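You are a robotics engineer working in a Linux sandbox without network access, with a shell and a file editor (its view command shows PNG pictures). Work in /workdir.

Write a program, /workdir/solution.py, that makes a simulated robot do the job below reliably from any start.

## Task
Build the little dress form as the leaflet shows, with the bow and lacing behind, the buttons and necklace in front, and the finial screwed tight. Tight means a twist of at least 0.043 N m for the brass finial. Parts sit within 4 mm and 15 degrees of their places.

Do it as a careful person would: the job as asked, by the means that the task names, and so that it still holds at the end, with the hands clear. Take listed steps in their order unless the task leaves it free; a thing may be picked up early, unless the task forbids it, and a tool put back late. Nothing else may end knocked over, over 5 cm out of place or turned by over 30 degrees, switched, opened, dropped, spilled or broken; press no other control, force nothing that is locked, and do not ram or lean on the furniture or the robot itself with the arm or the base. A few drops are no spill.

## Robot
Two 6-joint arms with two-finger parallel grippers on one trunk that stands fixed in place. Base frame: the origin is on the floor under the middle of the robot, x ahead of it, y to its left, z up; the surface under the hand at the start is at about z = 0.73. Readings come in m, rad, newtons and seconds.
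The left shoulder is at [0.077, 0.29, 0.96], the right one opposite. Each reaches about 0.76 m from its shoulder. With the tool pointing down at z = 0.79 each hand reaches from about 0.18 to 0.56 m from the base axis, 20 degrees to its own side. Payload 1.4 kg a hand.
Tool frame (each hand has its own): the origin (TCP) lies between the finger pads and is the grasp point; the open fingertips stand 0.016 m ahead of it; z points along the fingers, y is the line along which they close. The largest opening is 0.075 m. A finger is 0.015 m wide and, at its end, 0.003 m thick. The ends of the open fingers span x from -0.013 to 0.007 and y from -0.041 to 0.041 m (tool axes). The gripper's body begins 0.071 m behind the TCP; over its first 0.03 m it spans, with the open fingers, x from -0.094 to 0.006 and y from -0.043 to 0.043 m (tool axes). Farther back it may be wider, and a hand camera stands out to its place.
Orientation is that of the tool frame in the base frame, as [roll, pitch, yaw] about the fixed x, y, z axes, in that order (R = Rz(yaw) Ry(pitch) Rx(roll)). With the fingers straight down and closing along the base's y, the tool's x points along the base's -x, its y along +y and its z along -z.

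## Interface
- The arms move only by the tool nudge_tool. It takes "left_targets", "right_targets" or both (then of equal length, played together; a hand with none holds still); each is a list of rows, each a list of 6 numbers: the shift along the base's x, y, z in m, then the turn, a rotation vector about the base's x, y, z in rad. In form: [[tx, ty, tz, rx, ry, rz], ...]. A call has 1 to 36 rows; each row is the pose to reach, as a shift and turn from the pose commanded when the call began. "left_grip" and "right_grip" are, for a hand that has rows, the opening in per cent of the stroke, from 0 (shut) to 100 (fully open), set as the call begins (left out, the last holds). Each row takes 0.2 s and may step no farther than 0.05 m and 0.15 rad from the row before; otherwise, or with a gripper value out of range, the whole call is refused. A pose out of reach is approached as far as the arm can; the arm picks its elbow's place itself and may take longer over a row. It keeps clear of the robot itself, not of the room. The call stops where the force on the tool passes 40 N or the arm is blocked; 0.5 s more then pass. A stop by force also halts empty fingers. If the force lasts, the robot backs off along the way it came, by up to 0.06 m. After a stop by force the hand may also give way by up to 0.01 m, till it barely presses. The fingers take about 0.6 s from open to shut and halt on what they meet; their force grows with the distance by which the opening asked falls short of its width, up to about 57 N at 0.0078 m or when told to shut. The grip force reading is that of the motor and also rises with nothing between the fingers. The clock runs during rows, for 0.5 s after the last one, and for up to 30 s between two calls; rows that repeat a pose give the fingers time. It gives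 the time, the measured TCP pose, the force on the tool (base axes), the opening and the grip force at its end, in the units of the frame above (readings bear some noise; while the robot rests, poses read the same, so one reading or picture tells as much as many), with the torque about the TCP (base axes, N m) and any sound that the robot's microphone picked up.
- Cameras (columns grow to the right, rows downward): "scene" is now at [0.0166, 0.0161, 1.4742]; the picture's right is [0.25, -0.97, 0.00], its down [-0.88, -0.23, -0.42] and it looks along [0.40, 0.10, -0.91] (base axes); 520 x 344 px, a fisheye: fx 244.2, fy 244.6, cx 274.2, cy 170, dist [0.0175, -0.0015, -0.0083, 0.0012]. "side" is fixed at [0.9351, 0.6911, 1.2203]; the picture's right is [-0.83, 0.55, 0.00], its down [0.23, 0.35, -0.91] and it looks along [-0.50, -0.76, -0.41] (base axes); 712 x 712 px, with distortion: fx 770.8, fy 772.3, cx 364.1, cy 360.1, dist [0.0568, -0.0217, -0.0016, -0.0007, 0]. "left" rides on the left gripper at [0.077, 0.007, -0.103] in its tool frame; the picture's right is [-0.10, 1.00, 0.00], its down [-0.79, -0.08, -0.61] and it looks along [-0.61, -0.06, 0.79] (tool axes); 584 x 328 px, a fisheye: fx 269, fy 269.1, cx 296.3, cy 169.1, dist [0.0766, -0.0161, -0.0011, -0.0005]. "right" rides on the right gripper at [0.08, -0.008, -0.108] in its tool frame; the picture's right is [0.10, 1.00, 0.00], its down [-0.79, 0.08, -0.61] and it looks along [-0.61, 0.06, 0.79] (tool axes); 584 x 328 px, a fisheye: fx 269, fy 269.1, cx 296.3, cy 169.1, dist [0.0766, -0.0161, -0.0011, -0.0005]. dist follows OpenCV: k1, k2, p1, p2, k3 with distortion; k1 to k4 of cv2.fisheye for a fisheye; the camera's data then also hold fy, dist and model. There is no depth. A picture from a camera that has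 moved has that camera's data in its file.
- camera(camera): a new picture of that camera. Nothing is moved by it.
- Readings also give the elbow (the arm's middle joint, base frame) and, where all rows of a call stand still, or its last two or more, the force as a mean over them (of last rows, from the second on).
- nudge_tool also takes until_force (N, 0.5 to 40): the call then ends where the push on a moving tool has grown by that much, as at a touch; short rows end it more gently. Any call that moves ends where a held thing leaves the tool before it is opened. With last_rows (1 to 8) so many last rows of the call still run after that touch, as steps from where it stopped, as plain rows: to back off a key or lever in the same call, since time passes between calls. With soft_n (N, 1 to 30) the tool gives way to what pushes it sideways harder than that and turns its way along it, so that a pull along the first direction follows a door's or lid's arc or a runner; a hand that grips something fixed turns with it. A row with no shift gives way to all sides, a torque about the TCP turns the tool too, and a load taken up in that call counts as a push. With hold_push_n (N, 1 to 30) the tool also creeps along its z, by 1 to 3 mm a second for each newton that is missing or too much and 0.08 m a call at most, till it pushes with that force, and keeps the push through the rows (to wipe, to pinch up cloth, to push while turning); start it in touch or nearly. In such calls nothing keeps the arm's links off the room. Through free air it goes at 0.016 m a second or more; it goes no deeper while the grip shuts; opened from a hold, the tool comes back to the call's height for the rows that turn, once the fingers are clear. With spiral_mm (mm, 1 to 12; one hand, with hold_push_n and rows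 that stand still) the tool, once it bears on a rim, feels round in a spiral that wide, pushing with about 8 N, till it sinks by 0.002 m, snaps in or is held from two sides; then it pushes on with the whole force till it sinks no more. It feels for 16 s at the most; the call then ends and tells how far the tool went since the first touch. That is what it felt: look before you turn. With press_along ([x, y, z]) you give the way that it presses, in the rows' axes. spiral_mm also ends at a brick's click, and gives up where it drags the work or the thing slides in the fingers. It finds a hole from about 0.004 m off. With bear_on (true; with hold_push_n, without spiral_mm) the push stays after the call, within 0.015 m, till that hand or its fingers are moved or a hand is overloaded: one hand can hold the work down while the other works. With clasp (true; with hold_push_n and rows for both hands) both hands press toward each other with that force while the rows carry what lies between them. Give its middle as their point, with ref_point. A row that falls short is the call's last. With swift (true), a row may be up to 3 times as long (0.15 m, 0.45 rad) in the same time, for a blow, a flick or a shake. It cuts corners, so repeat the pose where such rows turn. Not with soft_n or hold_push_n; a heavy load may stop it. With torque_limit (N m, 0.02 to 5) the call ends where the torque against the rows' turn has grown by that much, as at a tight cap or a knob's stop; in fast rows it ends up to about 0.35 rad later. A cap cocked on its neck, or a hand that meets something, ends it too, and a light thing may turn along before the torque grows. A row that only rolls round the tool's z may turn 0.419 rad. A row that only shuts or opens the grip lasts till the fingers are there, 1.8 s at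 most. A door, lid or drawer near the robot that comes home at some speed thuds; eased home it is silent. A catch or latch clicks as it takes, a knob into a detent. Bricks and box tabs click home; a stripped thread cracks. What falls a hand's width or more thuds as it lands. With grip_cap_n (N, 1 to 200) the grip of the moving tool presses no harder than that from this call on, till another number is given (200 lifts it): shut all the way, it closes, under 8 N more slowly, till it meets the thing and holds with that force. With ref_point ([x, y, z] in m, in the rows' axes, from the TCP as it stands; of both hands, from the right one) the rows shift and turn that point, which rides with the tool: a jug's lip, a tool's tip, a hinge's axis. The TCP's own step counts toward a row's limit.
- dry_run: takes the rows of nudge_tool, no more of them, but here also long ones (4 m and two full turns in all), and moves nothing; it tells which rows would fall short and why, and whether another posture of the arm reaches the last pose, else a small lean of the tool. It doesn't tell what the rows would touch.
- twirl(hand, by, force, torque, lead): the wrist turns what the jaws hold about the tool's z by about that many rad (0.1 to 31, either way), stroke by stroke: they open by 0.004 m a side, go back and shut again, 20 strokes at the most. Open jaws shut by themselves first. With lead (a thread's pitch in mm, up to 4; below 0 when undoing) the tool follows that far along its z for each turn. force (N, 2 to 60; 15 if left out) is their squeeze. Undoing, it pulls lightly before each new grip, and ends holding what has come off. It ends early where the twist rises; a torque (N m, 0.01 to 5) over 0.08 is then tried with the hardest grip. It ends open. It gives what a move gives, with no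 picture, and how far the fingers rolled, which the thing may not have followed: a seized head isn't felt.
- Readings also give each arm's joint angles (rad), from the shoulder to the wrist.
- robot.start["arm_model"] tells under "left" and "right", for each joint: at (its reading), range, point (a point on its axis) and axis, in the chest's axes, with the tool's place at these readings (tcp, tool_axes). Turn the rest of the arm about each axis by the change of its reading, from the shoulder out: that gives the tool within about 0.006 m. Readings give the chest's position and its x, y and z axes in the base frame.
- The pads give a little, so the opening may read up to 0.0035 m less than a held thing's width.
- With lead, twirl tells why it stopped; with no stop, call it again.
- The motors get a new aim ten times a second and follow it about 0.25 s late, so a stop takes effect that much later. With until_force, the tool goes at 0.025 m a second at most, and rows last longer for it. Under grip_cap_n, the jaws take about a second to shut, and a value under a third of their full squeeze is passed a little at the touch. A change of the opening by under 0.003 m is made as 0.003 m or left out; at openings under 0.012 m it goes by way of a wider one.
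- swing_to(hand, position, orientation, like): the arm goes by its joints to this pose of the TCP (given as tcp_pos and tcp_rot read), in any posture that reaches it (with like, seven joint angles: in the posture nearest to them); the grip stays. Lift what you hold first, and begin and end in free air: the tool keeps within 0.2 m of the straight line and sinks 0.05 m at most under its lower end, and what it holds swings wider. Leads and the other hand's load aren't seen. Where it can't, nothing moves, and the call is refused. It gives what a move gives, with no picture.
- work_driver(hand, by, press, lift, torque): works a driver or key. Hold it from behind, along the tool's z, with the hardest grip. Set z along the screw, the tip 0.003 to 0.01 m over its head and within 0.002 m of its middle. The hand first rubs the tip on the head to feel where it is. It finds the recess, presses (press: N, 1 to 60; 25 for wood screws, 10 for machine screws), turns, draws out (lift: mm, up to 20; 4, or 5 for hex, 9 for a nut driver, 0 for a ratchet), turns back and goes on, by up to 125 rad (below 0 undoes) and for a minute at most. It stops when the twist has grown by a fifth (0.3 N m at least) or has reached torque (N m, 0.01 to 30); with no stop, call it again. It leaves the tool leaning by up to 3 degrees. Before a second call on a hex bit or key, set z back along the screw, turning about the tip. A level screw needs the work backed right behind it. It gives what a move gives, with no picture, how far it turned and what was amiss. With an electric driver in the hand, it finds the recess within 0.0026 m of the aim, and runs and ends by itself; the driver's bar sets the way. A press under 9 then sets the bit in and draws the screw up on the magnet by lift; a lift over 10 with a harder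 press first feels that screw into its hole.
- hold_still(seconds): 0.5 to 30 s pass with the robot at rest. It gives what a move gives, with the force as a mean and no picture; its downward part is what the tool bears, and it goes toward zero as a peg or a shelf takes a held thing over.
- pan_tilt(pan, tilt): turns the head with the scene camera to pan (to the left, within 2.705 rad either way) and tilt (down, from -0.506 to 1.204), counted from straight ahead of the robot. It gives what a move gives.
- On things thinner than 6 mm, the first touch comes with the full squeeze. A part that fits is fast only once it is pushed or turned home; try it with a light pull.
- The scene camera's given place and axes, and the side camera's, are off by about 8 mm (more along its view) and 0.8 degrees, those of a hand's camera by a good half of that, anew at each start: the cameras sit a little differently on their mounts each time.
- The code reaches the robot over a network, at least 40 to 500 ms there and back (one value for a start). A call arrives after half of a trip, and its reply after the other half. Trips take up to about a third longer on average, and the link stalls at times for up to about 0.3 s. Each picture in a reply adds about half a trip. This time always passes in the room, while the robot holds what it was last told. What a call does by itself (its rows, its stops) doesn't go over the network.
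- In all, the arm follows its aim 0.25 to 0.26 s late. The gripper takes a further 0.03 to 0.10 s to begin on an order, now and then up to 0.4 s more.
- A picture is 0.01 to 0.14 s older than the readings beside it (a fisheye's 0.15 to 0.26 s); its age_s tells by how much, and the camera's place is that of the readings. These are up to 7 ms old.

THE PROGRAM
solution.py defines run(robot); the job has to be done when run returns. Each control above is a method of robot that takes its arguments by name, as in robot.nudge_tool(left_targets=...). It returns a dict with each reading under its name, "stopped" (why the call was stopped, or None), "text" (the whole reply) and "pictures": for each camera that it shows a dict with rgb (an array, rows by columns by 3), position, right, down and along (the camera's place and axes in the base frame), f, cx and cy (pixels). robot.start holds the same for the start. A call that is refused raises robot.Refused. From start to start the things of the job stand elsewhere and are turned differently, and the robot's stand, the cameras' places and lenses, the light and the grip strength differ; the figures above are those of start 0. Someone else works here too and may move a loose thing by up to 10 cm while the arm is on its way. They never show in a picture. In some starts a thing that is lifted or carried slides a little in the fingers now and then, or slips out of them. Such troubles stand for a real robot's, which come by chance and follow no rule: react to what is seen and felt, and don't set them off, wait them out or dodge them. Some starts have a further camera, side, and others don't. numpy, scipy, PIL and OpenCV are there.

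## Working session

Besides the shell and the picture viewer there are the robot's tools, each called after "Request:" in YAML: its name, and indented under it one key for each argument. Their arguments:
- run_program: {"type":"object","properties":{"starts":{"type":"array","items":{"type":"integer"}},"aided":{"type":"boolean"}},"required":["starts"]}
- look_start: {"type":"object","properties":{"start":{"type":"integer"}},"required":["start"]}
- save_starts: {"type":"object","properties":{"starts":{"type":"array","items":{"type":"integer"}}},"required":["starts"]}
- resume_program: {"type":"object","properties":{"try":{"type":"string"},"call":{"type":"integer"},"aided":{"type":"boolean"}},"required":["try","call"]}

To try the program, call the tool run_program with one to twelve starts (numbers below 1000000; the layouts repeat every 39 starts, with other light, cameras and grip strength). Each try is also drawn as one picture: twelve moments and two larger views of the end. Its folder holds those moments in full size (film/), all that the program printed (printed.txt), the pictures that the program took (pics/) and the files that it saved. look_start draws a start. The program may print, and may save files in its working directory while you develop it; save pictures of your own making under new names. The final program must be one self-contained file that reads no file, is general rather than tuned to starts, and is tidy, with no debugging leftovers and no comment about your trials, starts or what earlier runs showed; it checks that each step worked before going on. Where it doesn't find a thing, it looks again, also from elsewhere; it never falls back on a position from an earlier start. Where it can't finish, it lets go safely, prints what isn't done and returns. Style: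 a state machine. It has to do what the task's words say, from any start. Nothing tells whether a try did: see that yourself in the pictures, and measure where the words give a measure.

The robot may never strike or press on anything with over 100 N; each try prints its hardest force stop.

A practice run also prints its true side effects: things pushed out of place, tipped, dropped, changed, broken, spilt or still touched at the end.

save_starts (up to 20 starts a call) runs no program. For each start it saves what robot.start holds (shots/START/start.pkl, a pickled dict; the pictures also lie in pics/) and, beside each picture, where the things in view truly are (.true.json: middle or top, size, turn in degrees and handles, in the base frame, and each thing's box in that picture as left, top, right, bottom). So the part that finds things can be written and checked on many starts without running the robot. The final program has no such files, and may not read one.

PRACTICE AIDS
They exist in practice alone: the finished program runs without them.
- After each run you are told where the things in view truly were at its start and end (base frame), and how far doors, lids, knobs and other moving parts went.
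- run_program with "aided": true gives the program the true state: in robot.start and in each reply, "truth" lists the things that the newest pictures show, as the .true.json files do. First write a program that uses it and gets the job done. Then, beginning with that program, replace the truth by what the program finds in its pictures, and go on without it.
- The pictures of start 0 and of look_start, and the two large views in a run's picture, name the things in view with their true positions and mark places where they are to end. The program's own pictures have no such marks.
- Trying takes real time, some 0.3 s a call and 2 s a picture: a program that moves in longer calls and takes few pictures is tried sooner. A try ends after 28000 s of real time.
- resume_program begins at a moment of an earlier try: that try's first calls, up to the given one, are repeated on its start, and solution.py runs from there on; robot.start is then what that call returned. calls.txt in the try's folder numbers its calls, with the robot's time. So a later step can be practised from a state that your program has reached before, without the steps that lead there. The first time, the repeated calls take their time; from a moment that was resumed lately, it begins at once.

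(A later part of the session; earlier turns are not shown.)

```bash
cd /workdir; grep "STATE fetch" runs/032_start14/notes.txt | cut -c1-150;  grep -B40 -A6 "STATE recover" runs/032_start14/notes.txt | cut -c1-260; grep " twist " runs/032_start11/notes.txt | tail -12 | cut -c1-250
```

```text
[28 t44 c38] STATE fetch finial right ease 0.36 tilt 45 skew 0 spot [ 307.1 -100.9] lean 21
[51 t100 c42] STATE fetch column left ease 1.00 tilt 30 skew 0 seat
[83 t139 c48] STATE fetch large hoop left ease 0.89 tilt 40 skew 0 seat
[111 t173 c52] STATE fetch middle hoop right ease 1.00 tilt 30 skew 0 seat
[134 t207 c56] STATE fetch small hoop left ease 1.00 tilt 30 skew 0 seat
[160 t239 c61] STATE fetch hip right ease 0.95 tilt 30 skew 0 seat
[188 t280 c65] STATE fetch corset right ease 1.00 tilt 30 skew 0 seat
[220 t315 c71] STATE fetch bust left ease 0.96 tilt 35 skew 0 seat
[255 t353 c76] STATE fetch neck right ease 1.00 tilt 30 skew -15 seat
[287 t400 c83] STATE fetch finial right ease 0.90 tilt 35 skew -15 seat
[289 t406 c83] look r rig:1.00/0.95/107 boa:0.53/0.26/92 sma:0.61/0.36/221 hip:0.75/0.30/22 fin:0.87/0.50/75 || foo(-6.0,-4.2,0.9|-2|0/0) bus(-5.9,-4.1,-0.2|-1|0/0) nec(-5.9,-4.4,-0.7|-3|1/0) fin(-6.4,-2.6,0.3|2|0/0)
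[290 t408 c83] glide r miss [ 0.4 -0.9  0. ] [-0.2  0.2  0. ]
[291 t408 c84] look r rig:0.99/0.94/108 boa:0.51/0.18/86 sma:0.51/0.27/102 hip:0.68/0.22/22 fin:0.81/0.45/85 || foo(-6.0,-4.2,0.9|-2|0/0) bus(-6.0,-4.2,-0.2|-1|0/0) nec(-5.9,-4.6,-0.7|-3|1/0) fin(-6.2,-2.5,0.3|2|0/0)
[292 t409 c84] glide r miss [ 0.2 -0.8 -1. ] [-0.3 -0.1 -0.3]
[293 t409 c84] look r rig:1.00/0.95/108 boa:0.32/0.13/83 sma:0.42/0.22/92 hip:0.52/0.29/15 fin:0.82/0.51/85 || foo(-6.0,-4.2,0.9|-2|0/0) bus(-6.0,-4.3,-0.2|-1|0/0) nec(-6.0,-4.6,-0.7|-3|1/0) fin(-6.2,-2.5,0.3|2|0/0)
[294 t411 c84] glide r miss [ 0.3  0.1 -0.3] [ 0.1 -0.3  0.2]
[295 t411 c84] look r rig:1.00/0.94/108 boa:0.32/0.12/84 sma:0.46/0.24/96 hip:0.55/0.25/16 fin:0.85/0.50/84 || foo(-6.0,-4.2,0.9|-2|0/0) bus(-6.1,-4.3,-0.2|-1|0/0) nec(-6.0,-4.7,-0.7|-3|1/0) fin(-6.3,-2.4,0.3|2|0/0)
[296 t412 c84] grip r 14 -> 16.5
[297 t412 c84] grip r 0 -> 16.2
[298 t414 c84] glide r miss [-0.2  0.2 -1.1] [-0.2  0.2  0.2]
[299 t414 c84] look r boa:0.56/0.28/104 col:0.65/0.38/73 sma:0.63/0.38/245 hip:0.81/0.43/26 fin:0.80/0.57/47 || foo(-6.0,-4.2,0.9|-2|0/0) bus(-6.1,-4.3,-0.2|-1|0/0) nec(-6.0,-4.7,-0.7|-3|1/0) fin(-6.0,-1.8,-0.0|-13|0/0)
[299 t414 c84] STATE fit 
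[300 t418 c85] travel l off [-0.1  0.2 -0.  -0.4 -0.3 -0. ]
[301 t423 c85] travel r off [ 0.  -0.3  0.7 -0.5 -0.2 -0.1]
[302 t427 c85] travel l off [ 0.4 -0.  -0.5  0.9  0.3  0.4]
[302 t427 c85] watch True
[303 t427 c85] look r boa:0.97/0.89/76 cor:0.86/0.56/41 bus:0.93/0.63/82 nec:0.84/0.61/91 fin:0.82/0.57/51 || foo(-6.0,-4.2,0.9|-2|0/0) bus(-6.1,-4.4,-0.2|-1|0/0) nec(-5.9,-4.7,-0.7|-2|1/0) fin(-6.0,-2.8,-1.7|31|1/0)
[304 t427 c85] look l lef:0.98/0.92/107 boa:1.00/0.97/103 cor:0.89/0.75/64 bus:0.90/0.65/68 nec:0.95/0.79/61 || foo(-6.0,-4.2,0.9|-2|0/0) bus(-6.1,-4.4,-0.2|-1|0/0) nec(-5.9,-4.6,-0.7|-2|1/0) fin(-5.9,-2.7,-1.7|31|1/0)
[305 t429 c85] glide r miss [-0.9 -1.  -1.7] [-0.5  0.5 -0.1]
[306 t429 c86] look r boa:0.96/0.86/88 mid:0.79/0.47/20 bus:0.93/0.67/91 nec:0.86/0.65/84 fin:0.82/0.54/50 || foo(-6.0,-4.2,0.9|-2|0/0) bus(-6.0,-4.4,-0.2|-1|0/0) nec(-5.7,-4.6,-0.7|-2|1/0) fin(-5.4,-2.2,-1.6|31|1/1)
[307 t429 c86] look l lef:0.98/0.92/107 boa:1.00/0.97/102 bus:0.94/0.72/68 nec:0.96/0.78/60 fin:0.58/0.27/15 || foo(-6.0,-4.2,0.9|-2|0/0) bus(-6.0,-4.4,-0.2|-1|0/0) nec(-5.7,-4.5,-0.8|-2|1/0) fin(-5.4,-0.2,-2.3|31|1/1)
[308 t431 c86] glide r miss [ 0.1 -1.3 -0. ] [-0.1  0.  -0.2]
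[309 t431 c86] look r boa:0.96/0.87/86 mid:0.72/0.38/16 bus:0.93/0.67/88 nec:0.85/0.61/88 fin:0.70/0.52/47 || foo(-6.0,-4.2,0.9|-2|0/0) bus(-6.0,-4.4,-0.2|-1|0/0) nec(-5.7,-4.5,-0.8|-2|1/0) fin(-6.1,0.2,-2.5|31|1/1)
[310 t431 c87] look l lef:0.98/0.92/107 boa:1.00/0.97/102 bus:0.94/0.74/69 nec:0.99/0.83/60 fin:0.39/0.26/22 || foo(-6.0,-4.2,0.9|-2|0/0) bus(-6.0,-4.4,-0.3|-1|0/0) nec(-5.7,-4.5,-0.8|-2|1/0) fin(-6.1,0.2,-2.5|31|1/1)
[311 t433 c87] glide r miss [0.5 0.1 0.1] [-0.  -0.2  0.2]
[312 t433 c87] look r boa:0.96/0.87/85 mid:0.67/0.42/12 bus:0.93/0.65/90 nec:0.75/0.58/90 fin:0.73/0.54/49 || foo(-6.0,-4.2,0.9|-2|0/0) bus(-6.0,-4.4,-0.3|-1|0/0) nec(-5.7,-4.5,-0.8|-2|1/0) fin(-5.5,0.6,-2.8|31|1/2)
[313 t433 c87] look l lef:0.98/0.92/107 boa:1.00/0.97/102 bus:0.94/0.71/69 nec:0.98/0.82/60 fin:0.29/0.12/19 || foo(-6.0,-4.2,0.9|-2|0/0) bus(-6.0,-4.4,-0.3|-1|0/0) nec(-5.7,-4.4,-0.9|-2|1/0) fin(-5.5,0.6,-2.8|31|0/2)
[314 t435 c87] glide r miss [0.3 0.3 0.4] [-0.1 -0.1  0.1]
[315 t435 c88] look r boa:0.96/0.86/83 sma:0.78/0.46/14 bus:0.94/0.68/90 nec:0.71/0.53/93 fin:0.70/0.52/49 || foo(-6.0,-4.2,0.9|-2|0/0) bus(-6.0,-4.4,-0.3|-1|0/0) nec(-5.7,-4.4,-0.9|-2|1/0) fin(-5.8,0.1,-1.4|31|1/2)
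[316 t435 c88] look l lef:0.98/0.91/107 boa:1.00/0.97/102 bus:0.96/0.76/69 nec:0.97/0.82/61 fin:0.43/0.26/20 || foo(-6.0,-4.2,0.9|-2|0/0) bus(-6.0,-4.4,-0.3|-1|0/0) nec(-5.7,-4.4,-0.9|-2|1/0) fin(-5.8,0.2,-1.5|31|1/2)
[317 t437 c88] glide r miss [0.6 0.1 0.8] [ 0.2  0.  -0. ]
[318 t440 c88] travel l off [-0.2  0.2  0.  -0.3  0.  -0. ]
[318 t440 c88] watch True
[318 t440 c88] STATE screw 
[319 t444 c88] glide r miss [-0.1  0.2  0.7] [-0.2 -0.6  0.3]
[320 t444 c88] grip r 30 -> 29.1
[321 t448 c88] glide r miss [-0.   1.8  1.8] [ 0.5 -0.1 -0.2]
[322 t448 c89] look l lef:0.99/0.95/107 boa:0.90/0.80/117 || foo(-6.0,-4.1,0.9|-2|0/0) bus(-3.1,-3.6,-0.3|-37|0/0) nec(-4.6,-4.8,-0.9|-44|0/0) fin(137.5,-258.8,969.6|-1|0/90)
[322 t448 c89] twist [ 0.   0.  -0.2 -0.2 -0.8 -4.1 -6.8 -5.5] wind 0.1 thread 5.7 [('cas', -135.0), ('lar', -136.0), ('mid', 43.0), ('sma', -137.0), ('bus', -138.0), ('nec', -137.0)] foo(-5.9,-4.2,0.9|-2|0/0) bus(-5.6,-3.5,-0.3|-11|1/0) nec(-5.9,-3.9,-0.9|-17
[323 t448 c89] look r rig:0.91/0.74/109 boa:0.95/0.86/83 bus:0.92/0.63/89 nec:0.81/0.61/79 fin:0.23/0.05/83 || foo(-5.9,-4.1,0.9|-2|0/0) bus(-5.6,-4.1,-0.3|-2|0/0) nec(-5.5,-4.3,-0.9|-8|0/0) fin(136.4,-258.2,969.6|35|0/90)
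[323 t448 c89] STATE recover the finial isn't where it was expected @confirm:1971 < look_at:1976 < take:2349 < screw:2632 < g:2733
[324 t452 c89] glide l miss [-1.5  1.  -1.4] [ 0.2  0.2 -0.1]
[325 t454 c89] glide r miss [-0.6 -0.1 -0.1] [ 0.4 -0.1 -0.1]
[326 t458 c90] travel l off [ 0.1 -0.3  0.6 -0.3  0.1  0.4]
[327 t462 c90] travel r off [ 0.1 -0.3 -0.1 -0.2  0.  -0.4]
[327 t462 c90] STATE examine 
[328 t467 c90] travel l off [ 0.2  0.  -0.1 -0.   0.3  0.1]
[486 t804 c106] twist [-4.7 -4.7 -5.6 -4.5 -4.6 -4.9 -5.7 -5. ] wind 4.9 thread -0.1 [('cas', -135.0), ('lar', -146.0), ('mid', 118.0), ('sma', -67.0), ('bus', -174.0), ('nec', -89.0)] foo(-5.2,-3.8,0.7|-2|0/0) bus(-4.7,-5.6,-0.5|2|0/1) nec(-4.0,-5.9
[489 t810 c106] twist [-4.8 -4.8 -5.5 -4.5 -5.  -5.  -5.3 -5.5] wind 4.9 thread -0.1 [('cas', -135.0), ('lar', -146.0), ('mid', 118.0), ('sma', -67.0), ('bus', -173.0), ('nec', -87.0)] foo(-5.2,-3.8,0.7|-2|0/0) bus(-4.5,-5.8,-0.5|1|1/0) nec(-4.9,-5.5
[494 t816 c107] twist [-4.8 -4.8 -5.4 -4.3 -5.7 -4.7 -5.6 -5.5] wind 4.8 thread -0.3 [('cas', -135.0), ('lar', -146.0), ('mid', 118.0), ('sma', -67.0), ('bus', -173.0), ('nec', -89.0)] foo(-5.1,-3.8,0.7|-2|0/0) bus(-5.5,-5.6,-0.5|0|1/1) nec(-4.6,-6.1
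[496 t819 c107] twist [-4.8 -4.8 -5.5 -4.8 -4.7 -4.4 -5.6 -4.8] wind 5.0 thread -0.3 [('cas', -135.0), ('lar', -146.0), ('mid', 118.0), ('sma', -67.0), ('bus', -174.0), ('nec', -89.0)] foo(-5.1,-3.8,0.7|-2|0/0) bus(-4.4,-6.3,-0.5|2|1/1) nec(-4.7,-5.8
[498 t822 c108] twist [-4.8 -4.8 -5.5 -4.6 -4.7 -4.6 -5.1 -5. ] wind 5.0 thread -0.3 [('cas', -135.0), ('lar', -146.0), ('mid', 118.0), ('sma', -67.0), ('bus', -174.0), ('nec', -89.0)] foo(-5.1,-3.8,0.7|-2|0/0) bus(-5.3,-5.9,-0.5|2|1/1) nec(-4.5,-6.4
[501 t829 c108] twist [-4.8 -4.8 -5.5 -4.8 -5.5 -4.5 -5.3 -5.5] wind 5.0 thread -0.3 [('cas', -135.0), ('lar', -146.0), ('mid', 118.0), ('sma', -67.0), ('bus', -173.0), ('nec', -87.0)] foo(-5.2,-3.7,0.7|-2|0/0) bus(-4.5,-6.0,-0.5|0|1/0) nec(-4.8,-5.7
[506 t834 c109] twist [-5.4 -5.4 -5.9 -5.7 -5.8 -5.4 -5.5 -5.5] wind 5.6 thread -0.4 [('cas', -135.0), ('lar', -148.0), ('mid', 116.0), ('sma', -70.0), ('bus', -178.0), ('nec', -96.0)] foo(-5.2,-3.7,0.7|-2|0/0) bus(-5.3,-5.5,-0.5|2|1/0) nec(-4.9,-6.0
[508 t838 c109] twist [-7.5 -7.5 -7.1 -7.  -5.7 -5.7 -9.2 -5.6] wind 7.2 thread -0.4 [('cas', -135.0), ('lar', -152.0), ('mid', 111.0), ('sma', -77.0), ('bus', 170.0), ('nec', -111.0)] foo(-5.1,-3.7,0.7|-2|0/0) bus(-5.2,-5.8,-0.5|3|0/1) nec(-4.4,-6.0
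[510 t840 c110] twist [-12.  -12.   -9.4  -9.5  -7.4  -7.1 -10.9  -7.2] wind 10.3 thread -0.4 [('cas', -140.0), ('lar', -163.0), ('mid', 98.0), ('sma', -92.0), ('bus', 148.0), ('nec', -135.0)] foo(-4.3,-4.6,0.7|1|0/0) bus(-4.5,-5.1,-0.6|5|1/1) nec(-3
[514 t848 c110] twist [-6.9 -6.9 -5.6 -5.4 -4.5 -4.4 -5.3 -5.5] wind 6.0 thread -0.4 [('cas', -140.0), ('lar', -152.0), ('mid', 112.0), ('sma', -73.0), ('bus', -180.0), ('nec', -95.0)] foo(-4.4,-4.5,0.7|1|0/0) bus(-4.9,-5.8,-0.5|2|1/0) nec(-4.8,-5.4,
[518 t853 c111] twist [-6.9 -6.9 -5.5 -5.5 -4.4 -3.4 -6.1 -5.5] wind 6.0 thread -0.4 [('cas', -140.0), ('lar', -152.0), ('mid', 112.0), ('sma', -73.0), ('bus', -180.0), ('nec', -95.0)] foo(-4.5,-4.5,0.7|1|0/0) bus(-4.9,-5.9,-0.5|2|1/0) nec(-4.8,-5.6,
[536 t882 c113] twist [-3.  -3.   4.9 -1.5 -6.2  4.1  5.9 -5.5] wind -0.1 thread -0.6 [('cas', -140.0), ('lar', -144.0), ('mid', 131.0), ('sma', -51.0), ('bus', -138.0), ('nec', -51.0)] foo(-4.8,-4.2,0.7|1|0/0) bus(-4.8,-5.8,-0.5|0|0/0) nec(-5.4,-5.4
```

```bash
cd /workdir; wc -l src/*.py; ls runs | tail -20; cat src/90_builder.py
```

```text
   112 src/10_geometry.py
   118 src/20_kinematics.py
   132 src/30_shapes.py
    34 src/32_tables.py
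    38 src/34_parts.py
   170 src/40_belief.py
   377 src/50_vision.py
   253 src/55_search.py
   169 src/60_room.py
   143 src/70_rig.py
    87 src/75_views.py
   258 src/80_plans.py
   376 src/85_handling.py
   231 src/88_finial.py
   197 src/90_builder.py
  2695 total
029_start65
029_start76
030_start46
030_start58
030_start62
030_start67
030_start71
030_start76
031_start3
031_start4
031_start6
031_start67
031_start8
031_start9
032_start11
032_start12
032_start14
032_start6
032_start8
032_start9
# ---------------------------------------------------------------------------------------
# The state machine.
# ---------------------------------------------------------------------------------------

MOST_STEPS, MOST_SETBACKS, MOST_SURVEYS, MOST_TURNS, MOST_SETTLINGS = 180, 25, 4, 10, 3
SETBACKS_A_SURVEY = 5


class Builder:
    """Each state takes one step, checks it and returns the next state; None ends the job."""

    def __init__(self, robot):
        self.robot, self.rig = robot, Rig(robot)
        self.belief = self.rig.belief
        self.move = self.sweep = self.setback = None
        self.last_places = []
        self.setbacks = self.surveys = self.retries = self.settlings = 0
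        self.tumbled, self.tight, self.turns = False, False, 0.0

    def run(self):
        state = self.find_board
        for _ in range(MOST_STEPS):
            try:
                state = state()
            except Setback as setback:
                print(f"Setback: {setback}.")
                self.setback, self.setbacks = setback, self.setbacks + 1
                state = self.recover if self.setbacks <= MOST_SETBACKS else None
            if state is None:
                break
        self.finish()

    def find_board(self):
        rig, belief = self.rig, self.belief
        for pan, tilt in ((-0.15, 1.0), (0.25, 1.1), (-0.4, 0.85)):
            self.robot.pan_tilt(pan=pan, tilt=tilt)
            if find_board(belief, rig.picture("scene")) or "board" in belief.value:
                for hand in SIDE:
                    rig.park(hand)
                    rig.grip(hand, STROKE)
                if find_board(belief, rig.picture("scene")):
                    return self.survey
        print("The board can't be found.")
        return None

    def survey(self):
        """Looks over the whole board, which also shows the arms' errors."""
        if self.surveys == MOST_SURVEYS:
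            print("Not found: " + ", ".join(name for name in ORDER if name not in self.belief.value) + ".")
            return None
        self.surveys += 1
        views = survey(self.rig, work_top(self.belief, 0.03), 10)
        if calibrate(self.belief, views) < SUPPORT_NEEDED and not self.belief.parts():
            return self.find_board
        return self.take_in(views)

    def search(self):
        """Looks for a missing part round the place where it was last."""
        points = work_top(self.belief, 0.02)
        points = points[length((points - self.last_places.pop())[:, :2]) < 0.13]
        return self.take_in(survey(self.rig, points, 4))

    def take_in(self, views):
        belief = self.belief
        forget_unseen(belief, views)
        had_foot = "foot" in belief.value
        Search(belief, views).find(self.tumbled, 0.5 - 0.05 * max(self.surveys - 1, 0))
        self.tumbled = True
        for view in views:
            track(belief, view)
        if "foot" in belief.value and not had_foot:
            foot = belief.value["foot"]
            belief.value["foot"] = foot @ spin(wrap(yaw_of(foot), np.pi / 2) - yaw_of(foot))
        return self.decide

    def decide(self):
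        belief = self.belief
        whole = len(belief.parts()) == len(ORDER)
        if len(free_hands(belief)) < len(SIDE):
            self.retries += 1
            return self.fit if whole and self.move.spot is None and self.retries < 3 else self.put_aside
        if not whole:
            return self.search if self.last_places else self.survey
        self.surveys, self.last_places = 0, []
        if is_built(belief, "finial"):
            return self.inspect if self.tight else self.take_finial
        self.move = next_move(belief, self.rig.random)
        if self.move is None:
            raise Lost(ORDER[len(built(belief))], "is out of reach as it seems to lie")
        return self.fetch

    def fetch(self):
        self.retries = 0
        pick(self.rig, self.move)
        return self.fit if self.move.spot is None else self.stage

    def stage(self):
        put_down(self.rig, self.move)
        return self.decide

    def put_aside(self):
        """Frees the hand of a part that can't go on the way it is held."""
        spot = spot_aside(self.belief, self.move.hand, self.move.hold, self.last_places, self.rig.random)
        if spot is None:
            raise Setback(f"there is no place for the {self.move.hold.name}")
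        self.move = self.move._replace(spot=spot)
        return self.stage()

    def fit(self):
        hand, name = self.move.hand, self.move.hold.name
        if name == "neck":
            show_socket(self.rig, hand)
        if not turn_for_seat(self.belief, hand, name):
            return self.put_aside
        if name == "finial":
            self.sweep, self.turns = start_thread(self.rig, hand), 0.0
            return self.screw
        fit(self.rig, hand)
        return self.decide

    def take_finial(self):
        self.sweep = Sweep(self.rig)
        self.sweep.come(0.0)
        self.sweep.take(0.0)
        return self.screw

    def screw(self):
        self.turns += self.sweep.span / (2 * np.pi)
        left = min(THREAD_LENGTH - PITCH * self.turns, thread_left(self.belief) - 0.25 * MM)
        self.tight = stroke(self.sweep, careful=left < 0.45 * MM)
        if self.tight or self.turns > MOST_TURNS:
            self.sweep.leave()
            return self.inspect
        self.sweep.take(0.0)
        return self.screw

    def inspect(self):
        """Looks with both hands whether the form stands straight and untwisted."""
        rig, belief = self.rig, self.belief
        self.sweep = Sweep(rig)
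        self.sweep.hover(0.0)
        if read_twist(rig, OTHER[self.sweep.hand]) is None:
            raise Setback("the hoops can't be made out")
        look_at(rig, "finial", [self.sweep.hand])
        return self.straighten if faults_of(belief, 3 * MM) and self.settlings < MOST_SETTLINGS else None

    def straighten(self):
        settle(self.sweep, yaw_of(invert(self.belief.place("foot")) @ self.belief.place("neck")))
        self.settlings += 1
        return self.inspect

    def recover(self):
        """Forgets what is no longer known after a setback, and gets the hands clear."""
        rig, belief = self.rig, self.belief
        lost = {self.setback.name} if isinstance(self.setback, Lost) else set()
        lost |= {belief.held(hand) for hand in SIDE if belief.held(hand) and not rig.holds(hand)}
        for name in lost:
            self.last_places.append(belief.place(name)[:3, 3])
            belief.forget(name)
        for hand in SIDE:
            back_off(rig, hand, LIFT if lost else TRAVEL_GAP)
        for hand in free_hands(belief):
            rig.park(hand, make_way=False)
        if lost:
            return self.examine
        if self.setbacks % SETBACKS_A_SURVEY or len(free_hands(belief)) < len(SIDE):
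            return self.decide
        loosen_form(belief, 4)
        return self.survey

    def examine(self):
        """Looks whether a part that was lost at the form is on it."""
        belief, count = self.belief, len(built(self.belief))
        name = ORDER[min(count, len(ORDER) - 1)]
        if count and name not in belief.value:
            near = length((self.last_places[-1] - belief.place("foot")[:3, 3])[:2]) < 0.03
            if near and find_on_form(self.rig, name):
                check_home(belief, name)
        return self.decide

    def finish(self):
        """Puts down what is still held, takes the hands clear and says what isn't done."""
        belief = self.belief
        steps = [self.put_aside] * (len(free_hands(belief)) < len(SIDE))
        steps += [lambda hand=hand: self.rig.park(hand) for hand in SIDE if "board" in belief.value]
        for step in steps:
            try:
                step()
            except Setback as setback:
                print(f"Setback: {setback}.")
        undone = [f"the {name} isn't fitted" for name in ORDER[1:] if not is_built(belief, name)]
        undone = undone or faults_of(belief, 4 * MM) + ["the finial isn't tight"] * (not self.tight)
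        print("Not done: " + "; ".join(undone) + "." if undone else "The dress form is built.")


def run(robot):
    Builder(robot).run()
```

```bash
cd /workdir; cat src/85_handling.py
```

```text
# ---------------------------------------------------------------------------------------
# Picking a part up, putting it down, and fitting it on the form.
# ---------------------------------------------------------------------------------------

# Turns of a part that make it look much the same from afar.
LOOK_ALIKES = {name: [spin(np.pi)] for name in FACED} | {
    "column": [spin(-30 * DEG), spin(30 * DEG)], "finial": [shift(HEIGHT["finial"] * UP) @ spin(np.pi, (1, 0, 0))]}
SEATED = sigmas(0.4, 0.15, 0.4, 30)
THREAD_LENGTH = 6 * MM


class Lost(Setback):
    """A part has to be looked for again."""

    def __init__(self, name, why="isn't where it was expected"):
        super().__init__(f"the {name} {why}")
        self.name = name


def is_seen(name, views):
    return any(name in view.seen and view.seen[name].support > 0.6 for view in views)


def least_support(name, views):
    """How well the least sure of the views that should show a part bears its pose out."""
    return min((view.seen[name].support for view in views if name in view.seen and view.seen[name].points > 14),
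               default=1.0)


def allow_slide(belief, name, factor):
    belief.loosen(name, factor * np.array([MM, 0, MM, 0.3 * DEG, 2.5 * DEG, 0.3 * DEG]), GRIP_POINT)


def home_of(belief, name):
    """The pose of a built part on the one below it, if it sits right."""
    return raised(spin(yaw_of(belief.value[name])), HEIGHT[below(name)])


def loosen_form(belief, factor):
    """Allows for the built parts having shifted within their play; it takes more to shift the foot."""
    for name in built(belief)[:len(ORDER) - 1]:
        sigma = factor * sigmas(0.03, 0, 0, 0.03) if name == "foot" else sigmas(0.1, 0, 0.15, 0.7)
        belief.loosen(name, factor * sigma)


def release_form(belief):
    """A form that is let go stands straight again under its own weight."""
    for name in built(belief)[1:]:
        belief.fade(name, home_of(belief, name), np.array([0.7, 0.7, 1.0, 0.4, 0.4, 1.0]))
    loosen_form(belief, 1.0)


def fit_again(belief, name, views):
    """Fits a part anew with more doubt if a view doesn't bear it out; keeps what fits better."""
    for factor in (4, 10):
        before = least_support(name, views)
        if before > 0.6:
            return
        trial, names = belief.copy(), [name]
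        if belief.parent[name] in SIDE:
            allow_slide(trial, name, factor)
        elif belief.parent[name] in ORDER:
            loosen_form(trial, factor)
            names = built(belief)
        else:
            trial.loosen(name, factor * sigmas(1, 0, 0, 0 if name == "neck" else 1.5))
        again = [copy.copy(view) for view in views]
        for view in again:
            view.seen = view.seen | fit_edges(trial, view, names)
        if least_support(name, again) > max(before + 0.15, 0.7):
            belief.restore(trial)
            views[:] = again


def confirm(belief, name, views):
    """Makes sure that at least one of some views shows a part, and that all agree with the loads."""
    for each in dict.fromkeys([name, *filter(None, (belief.held(view.hand) for view in views))]):
        fit_again(belief, each, views)
    if not is_seen(name, views):
        raise Lost(name)
    return views


def look_at(rig, name, eyes):
    return confirm(rig.belief, name, [rig.look(hand) for hand in eyes])


def reconsider(belief, name, view):
    """Takes another pose for a loose part if a close view bears it out clearly better."""
    def refitted(turn):
        trial = belief.copy()
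        trial.put(name, belief.value[name] @ turn, sigmas(2.5, 1.5, 6, 0 if name == "neck" else 8), "board")
        seen = fit_edges(trial, view, [name])
        return seen[name].closeness if name in seen else 0.0, trial

    if name not in view.seen:
        return False
    now, (closeness, trial) = view.seen[name], refitted(np.eye(4))
    best = trial if now.support < 0.75 and closeness > max(now.closeness + 0.1, 0.45) else None
    least = max(now.closeness, closeness, 0.35) + 0.14
    for turn in LOOK_ALIKES.get(name, []) if name != "finial" or is_lying(belief.value[name]) else []:
        closeness, trial = refitted(turn)
        if closeness > least:
            best, least = trial, closeness
    if best:
        belief.restore(best)
    return best is not None


def raised(frame, height):
    return shift(height * UP) @ frame


def miss_of(belief, hand, tool):
    """By how much the grip point is off where it would be at a tool pose."""
    return carry(belief.place(hand), GRIP_POINT) - carry(tool, GRIP_POINT)


def make_way(rig, hand, tool):
    """Parks the other arm unless it is well clear of this one working at a tool pose."""
    belief = rig.belief
    own = placed_balls(belief, hand, belief.solve(hand, raised(tool, LIFT / 2)))
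    if not (ball_gap(own[:, :3], placed_balls(belief, OTHER[hand])) - own[:, 3]).min() > 0.07:
        rig.park(OTHER[hand])


def close_on(rig, hand, hold):
    """Shuts the fingers on a part; on a round body gently at first, lest it shoot out of them."""
    least = 0.5 * hold.width if is_by_peg(hold) else 0.8 * hold.width
    for opening in [0.0] if is_by_peg(hold) else [least, 0.0]:
        rig.grip(hand, opening)
        if not least + 1 * MM < rig.width(hand) < 1.25 * hold.width + 1 * MM:
            let_go(rig, hand, hold)
            raise Setback(f"the fingers missed the {hold.name}")


def let_go(rig, hand, hold):
    rig.grip(hand, hold.opening)
    if rig.width(hand) < hold.opening - 4 * MM:
        rig.grip(hand, hold.opening)


def back_off(rig, hand, margin):
    """Opens a hand that shouldn't hold anything, and lifts it if something is within the margin."""
    belief = rig.belief
    if not belief.held(hand) and (rig.holds(hand) or rig.width(hand) < 0.02):
        rig.grip(hand, max(rig.width(hand) + 12 * MM, 0.03))
    room, above = Room(belief, hand), raised(belief.place(hand), LIFT)
    now = room.gaps(belief.joints(hand))
    if now < margin and room.fits(above, 0.0)[1] > min(now, TRAVEL_GAP):
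        rig.glide(hand, above)


def pick(rig, move):
    """Takes a part and lifts it."""
    belief, name, hand = rig.belief, move.hold.name, move.hand

    def tool():
        return belief.place(name) @ move.turn @ move.grasp

    make_way(rig, hand, tool())
    rig.travel(hand, belief.solve(hand, raised(tool(), LIFT)), move.hold.opening)
    belief.loosen(name, sigmas(1.5, 0, 0, 3))
    for height in (0.014, 0.0):
        view = rig.look(hand)
        if reconsider(belief, name, view):
            raise Setback(f"the {name} lies otherwise than was thought")
        confirm(belief, name, [view])
        if not work_room(belief, hand, move.hold).fits(tool(), 0.02)[1] > WORK_GAP - 2 * MM:
            raise Setback(f"the {name} needs another grasp")
        rig.glide(hand, raised(tool(), height))
    for _ in range(3):
        look_at(rig, name, [hand])
        if length(miss_of(belief, hand, tool())) < 1.2 * MM:
            break
        rig.glide(hand, tool())
    close_on(rig, hand, move.hold)
    clear = shift(way_out(belief, name)) @ belief.place(hand)
    askew = wrap(yaw_of(move.turn), np.pi / 2) / 2 if is_by_peg(move.hold) else 0.0
    belief.put(name, invert(move.grasp) @ spin(-askew), np.zeros(6), hand)
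    belief.loosen(name, np.array([1.2 * MM, 0.3 * MM, 1.2 * MM, 0.7 * DEG, 2 * DEG, 0.7 * DEG]), GRIP_POINT)
    belief.loosen_turn(name, abs(askew))
    rig.glide(hand, raised(clear, 5 * MM), raised(clear, LIFT), speed=0.012)
    check_load(rig, hand, [hand])


def check_load(rig, hand, eyes):
    """Finds out how the held part sits in the fingers, where it may have slid."""
    belief, name = rig.belief, rig.belief.held(hand)
    if not rig.holds(hand):
        raise Lost(name)
    allow_slide(belief, name, 1.5)
    views = [rig.look(eye) for eye in eyes]
    fit_again(belief, name, views)
    if not is_seen(name, views):
        raise Setback(f"the {name} has slid in the fingers")


def put_down(rig, move):
    """Sets the held part on the board, at the move's spot."""
    belief, name, hand = rig.belief, move.hold.name, move.hand
    spot = invert(belief.place("board")) @ move.spot

    def tool():
        return belief.place("board") @ spot @ invert(belief.value[name])

    make_way(rig, hand, tool())
    rig.travel(hand, belief.solve(hand, raised(tool(), LIFT)))
    check_load(rig, hand, [hand])
    rig.glide(hand, raised(tool(), 8 * MM), speed=0.012)
    rig.look(hand)
    rig.glide(hand, raised(tool(), 0.3 * MM), speed=0.004)
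    let_go(rig, hand, move.hold)
    if is_lying(spot):
        belief.put(name, spot, sigmas(3, 0.5, 2, 8), "board")
    else:
        rest = shift(spot[:3, 3] * (1, 1, 0)) @ spin(yaw_of(spot))
        belief.put(name, rest, sigmas(1.5 + 10 * lean_of(spot), 0.2, 0.2, 0 if name in ROUND else 3), "board")
    rig.glide(hand, raised(belief.place(hand), LIFT), speed=0.012)
    look_at(rig, name, [hand])


def socket_yaw(belief, view):
    """How the square hole in the neck's underside is turned, and how clearly it shows."""
    along, way = grid(np.linspace(-0.8, 0.8, 5), np.arange(4) * np.pi / 2)
    square = carry(spin(way), np.c_[0 * way + 1, along, 0 * way][:, None])[:, 0]
    x, y = grid(*[np.arange(-10, 10, 0.4) * MM] * 2)
    places = belief.place("neck") @ shift(np.c_[x, y, 0 * x])
    reds = np.log(cv2.GaussianBlur(view.image[..., 0], (0, 0), 0.6) + 5)
    yaws, scores = np.arange(-45, 45, 1.5) * DEG, []
    view.aim(belief)
    for yaw in yaws:
        inner, outer = (sample(reds, view.pixels(carry(places @ spin(yaw), half * MM * square))) for half in (4, 5.9))
        scores.append(((outer - inner).mean(-1) - (outer - inner).std(-1)).max())
    return np.angle(np.sum(np.square(scores) ** 2 * np.exp(4j * yaws))) / 4, np.ptp(scores)


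def show_socket(rig, hand):
    """Holds the neck's underside to the other hand's camera to learn how it is turned."""
    belief, eye = rig.belief, OTHER[hand]
    for _ in range(3):
        x, y, z, swing, tilt = rig.random.uniform(
            (0.25, -0.2, 0.85, -1.7, 1.2), (0.5, 0.2, 1.05, 0.0, 2.0), (1500, 5)).T
        tools = shift(np.c_[x, y, z]) @ tool_turn(SIDE[hand] * swing, tilt)
        rig.park(eye)
        q, gaps = Room(belief, hand).fits(tools, 0.2)
        necks = tools @ belief.value["neck"]
        wanted = unit(arm_base(SIDE[eye]) + [0.3, 0.0, 0.0] - necks[:, :3, 3])
        rig.travel(hand, q[np.argmax(gaps.clip(None, 0.06) * (1 - dot(necks[:, :3, 2], wanted)))])
        neck = belief.place("neck")
        if watch(rig, eye, carry(neck, 6 * MM * np.array([(1, 0, -1), (-1, 0, -1), (0, 1, -1), (0, -1, -1)])),
                 lambda rays: (-rays @ neck[:3, 2]).clip(0) ** 4):
            check_load(rig, hand, [hand])
            yaw, clearness = socket_yaw(belief, rig.picture(eye))
            if clearness > 0.15:
                belief.value["neck"] = belief.value["neck"] @ spin(yaw)
                return
    raise Setback("the neck's socket can't be made out")


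def turn_for_seat(belief, hand, name):
    """Of the held part's like turns, takes the one that is easiest at its seat."""
    turns = turns_by(np.pi / 2) if name == "neck" else STANDING[name].turns
    tools = seat_of(belief, name) @ turns @ invert(belief.value[name])
    ease = ease_of(work_room(belief, hand, STANDING[name]), tools)
    if name == "finial":
        ease = np.min([np.roll(ease, steps) for steps in range(SWEEP_STEPS[name])], 0)
    belief.value[name] = belief.value[name] @ invert(turns[ease.argmax()])
    return ease.max() > 0


def watch_seat(rig, hand, name):
    """The hands whose cameras see a seat, once the other one has been brought to look at it."""
    belief, seat = rig.belief, seat_of(rig.belief, name)
    tool = seat @ invert(belief.value[name])
    points = carry(seat, np.array([(0, 0, -0.012), (0, 0, 0.0), (0, 0, 0.012 if name in ROUND else 0.035)]))

    def liking(rays):
        past_finger = (1 + rays @ unit(np.cross(tool[:3, 1], UP))) ** 2 if name in ROUND else 1.0
        return past_finger * (0.25 + (rays @ tool[:3, 1]) ** 2) / (1 + ((rays[:, 2] - 0.25) / 0.35) ** 2)

    clear_of = belief.solve(hand, raised(tool, 14 * MM))
    return [hand, OTHER[hand]] if watch(rig, OTHER[hand], points, liking, [clear_of]) else [hand]


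def line_up(rig, hand):
    """Brings the held part just over the peg or stud that it goes on; gives the cameras in use."""
    belief, name = rig.belief, rig.belief.held(hand)
    hover = 3.5 * MM + (8 * MM if name == "finial" else PEG_RISE)

    def tool(height):
        return raised(seat_of(belief, name), height) @ invert(belief.value[name])

    make_way(rig, hand, tool(0.0))
    rig.travel(hand, belief.solve(hand, tool(LIFT)))
    eyes = watch_seat(rig, hand, name)
    check_load(rig, hand, eyes)
    for attempt in range(6):
        rig.glide(hand, tool(hover), speed=0.008 if attempt == 0 else 0.003)
        if not rig.holds(hand):
            raise Lost(name)
        allow_slide(belief, name, 0.4)
        views = look_at(rig, below(name), eyes)
        miss = gap(raised(seat_of(belief, name), hover), belief.place(name))
        sure = is_seen(name, views) and (attempt > 2 or least_support(name, views) > 0.6)
        if sure and length(miss[:2]) < (0.7 + 0.15 * attempt) * MM and length(miss[3:]) < 2 * DEG:
            return eyes
    raise Setback(f"the {name} can't be lined up")


def lower(rig, hand, height):
    """Lowers the held part to a height over its seat, and checks that nothing is in its way."""
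    belief, name = rig.belief, rig.belief.held(hand)
    tool = raised(seat_of(belief, name), height) @ invert(belief.value[name])
    rig.glide(hand, tool, speed=0.003)
    if 2 * MM < miss_of(belief, hand, tool)[2] < 4 * MM:
        rig.glide(hand, tool, speed=0.003)
    if miss_of(belief, hand, tool)[2] > 2.5 * MM or not rig.holds(hand):
        raise Setback(f"the {name} doesn't go on")


def fit(rig, hand):
    """Puts the held part on its peg and checks that it has gone home."""
    belief, name = rig.belief, rig.belief.held(hand)
    eyes = line_up(rig, hand)
    lower(rig, hand, 6 * MM)
    lower(rig, hand, 0.7 * MM)
    let_go(rig, hand, STANDING[name])
    release_form(belief)
    turn = spin(yaw_of(invert(belief.place(below(name))) @ belief.place(name)))
    belief.put(name, raised(turn, HEIGHT[below(name)]), sigmas(0.6, 1.5, 1.5, 0 if name == "neck" else 2),
               below(name))
    rig.glide(hand, raised(belief.place(hand), LIFT), speed=0.008)
    look_at(rig, name, eyes)
    check_home(belief, name)


def check_home(belief, name):
    """A part that doesn't sit right down on the one below it counts as loose."""
    home = home_of(belief, name)
    off = gap(home, belief.value[name])
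    if off[2] > 2 * MM + THREAD_LENGTH * (name == "finial") or length(off[3:5]) > 5 * DEG:
        belief.hand_over(name, "board")
        raise Setback(f"the {name} hasn't gone home")
    if name == "finial":
        put_on_stud(belief, off[2])
    else:
        belief.pin(name, home, SEATED)


def put_on_stud(belief, thread_left):
    belief.put("finial", shift((HEIGHT["neck"] + thread_left) * UP), sigmas(0, 0.5, 0, 0), "neck")


def find_on_form(rig, name):
    """Looks from several sides for a missing part at or over its seat; tells if it is there."""
    belief, eyes = rig.belief, free_hands(rig.belief)
    points = carry(seat_of(belief, name), np.outer([-0.02, HEIGHT[name] + 0.02], UP))
    for attempt in range(3):
        hand, side = eyes[attempt % len(eyes)], spin(2.1 * attempt)[0, :3]
        watch(rig, hand, points, lambda rays: (1.2 + rays @ side) ** 2 / (1 + ((rays[:, 2] - 0.35) / 0.3) ** 2))
        view, trials = rig.look(hand), []
        for rise in np.linspace(0, PEG_RISE, 3):
            trial = belief.copy()
            loosen_form(trial, 3)
            trial.put(name, shift((HEIGHT[below(name)] + rise) * UP),
                      sigmas(1 + 200 * rise, 2, 2 + 400 * rise, 0 if name in ROUND else 6), below(name))
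            seen = fit_edges(trial, view, built(trial)).get(name)
            if seen and seen.points > 20 and seen.support > 0.7 and seen.closeness > 0.45:
                trials.append((seen.closeness, trial))
        if trials:
            belief.restore(max(trials, key=lambda each: each[0])[1])
            return True
    return False
```

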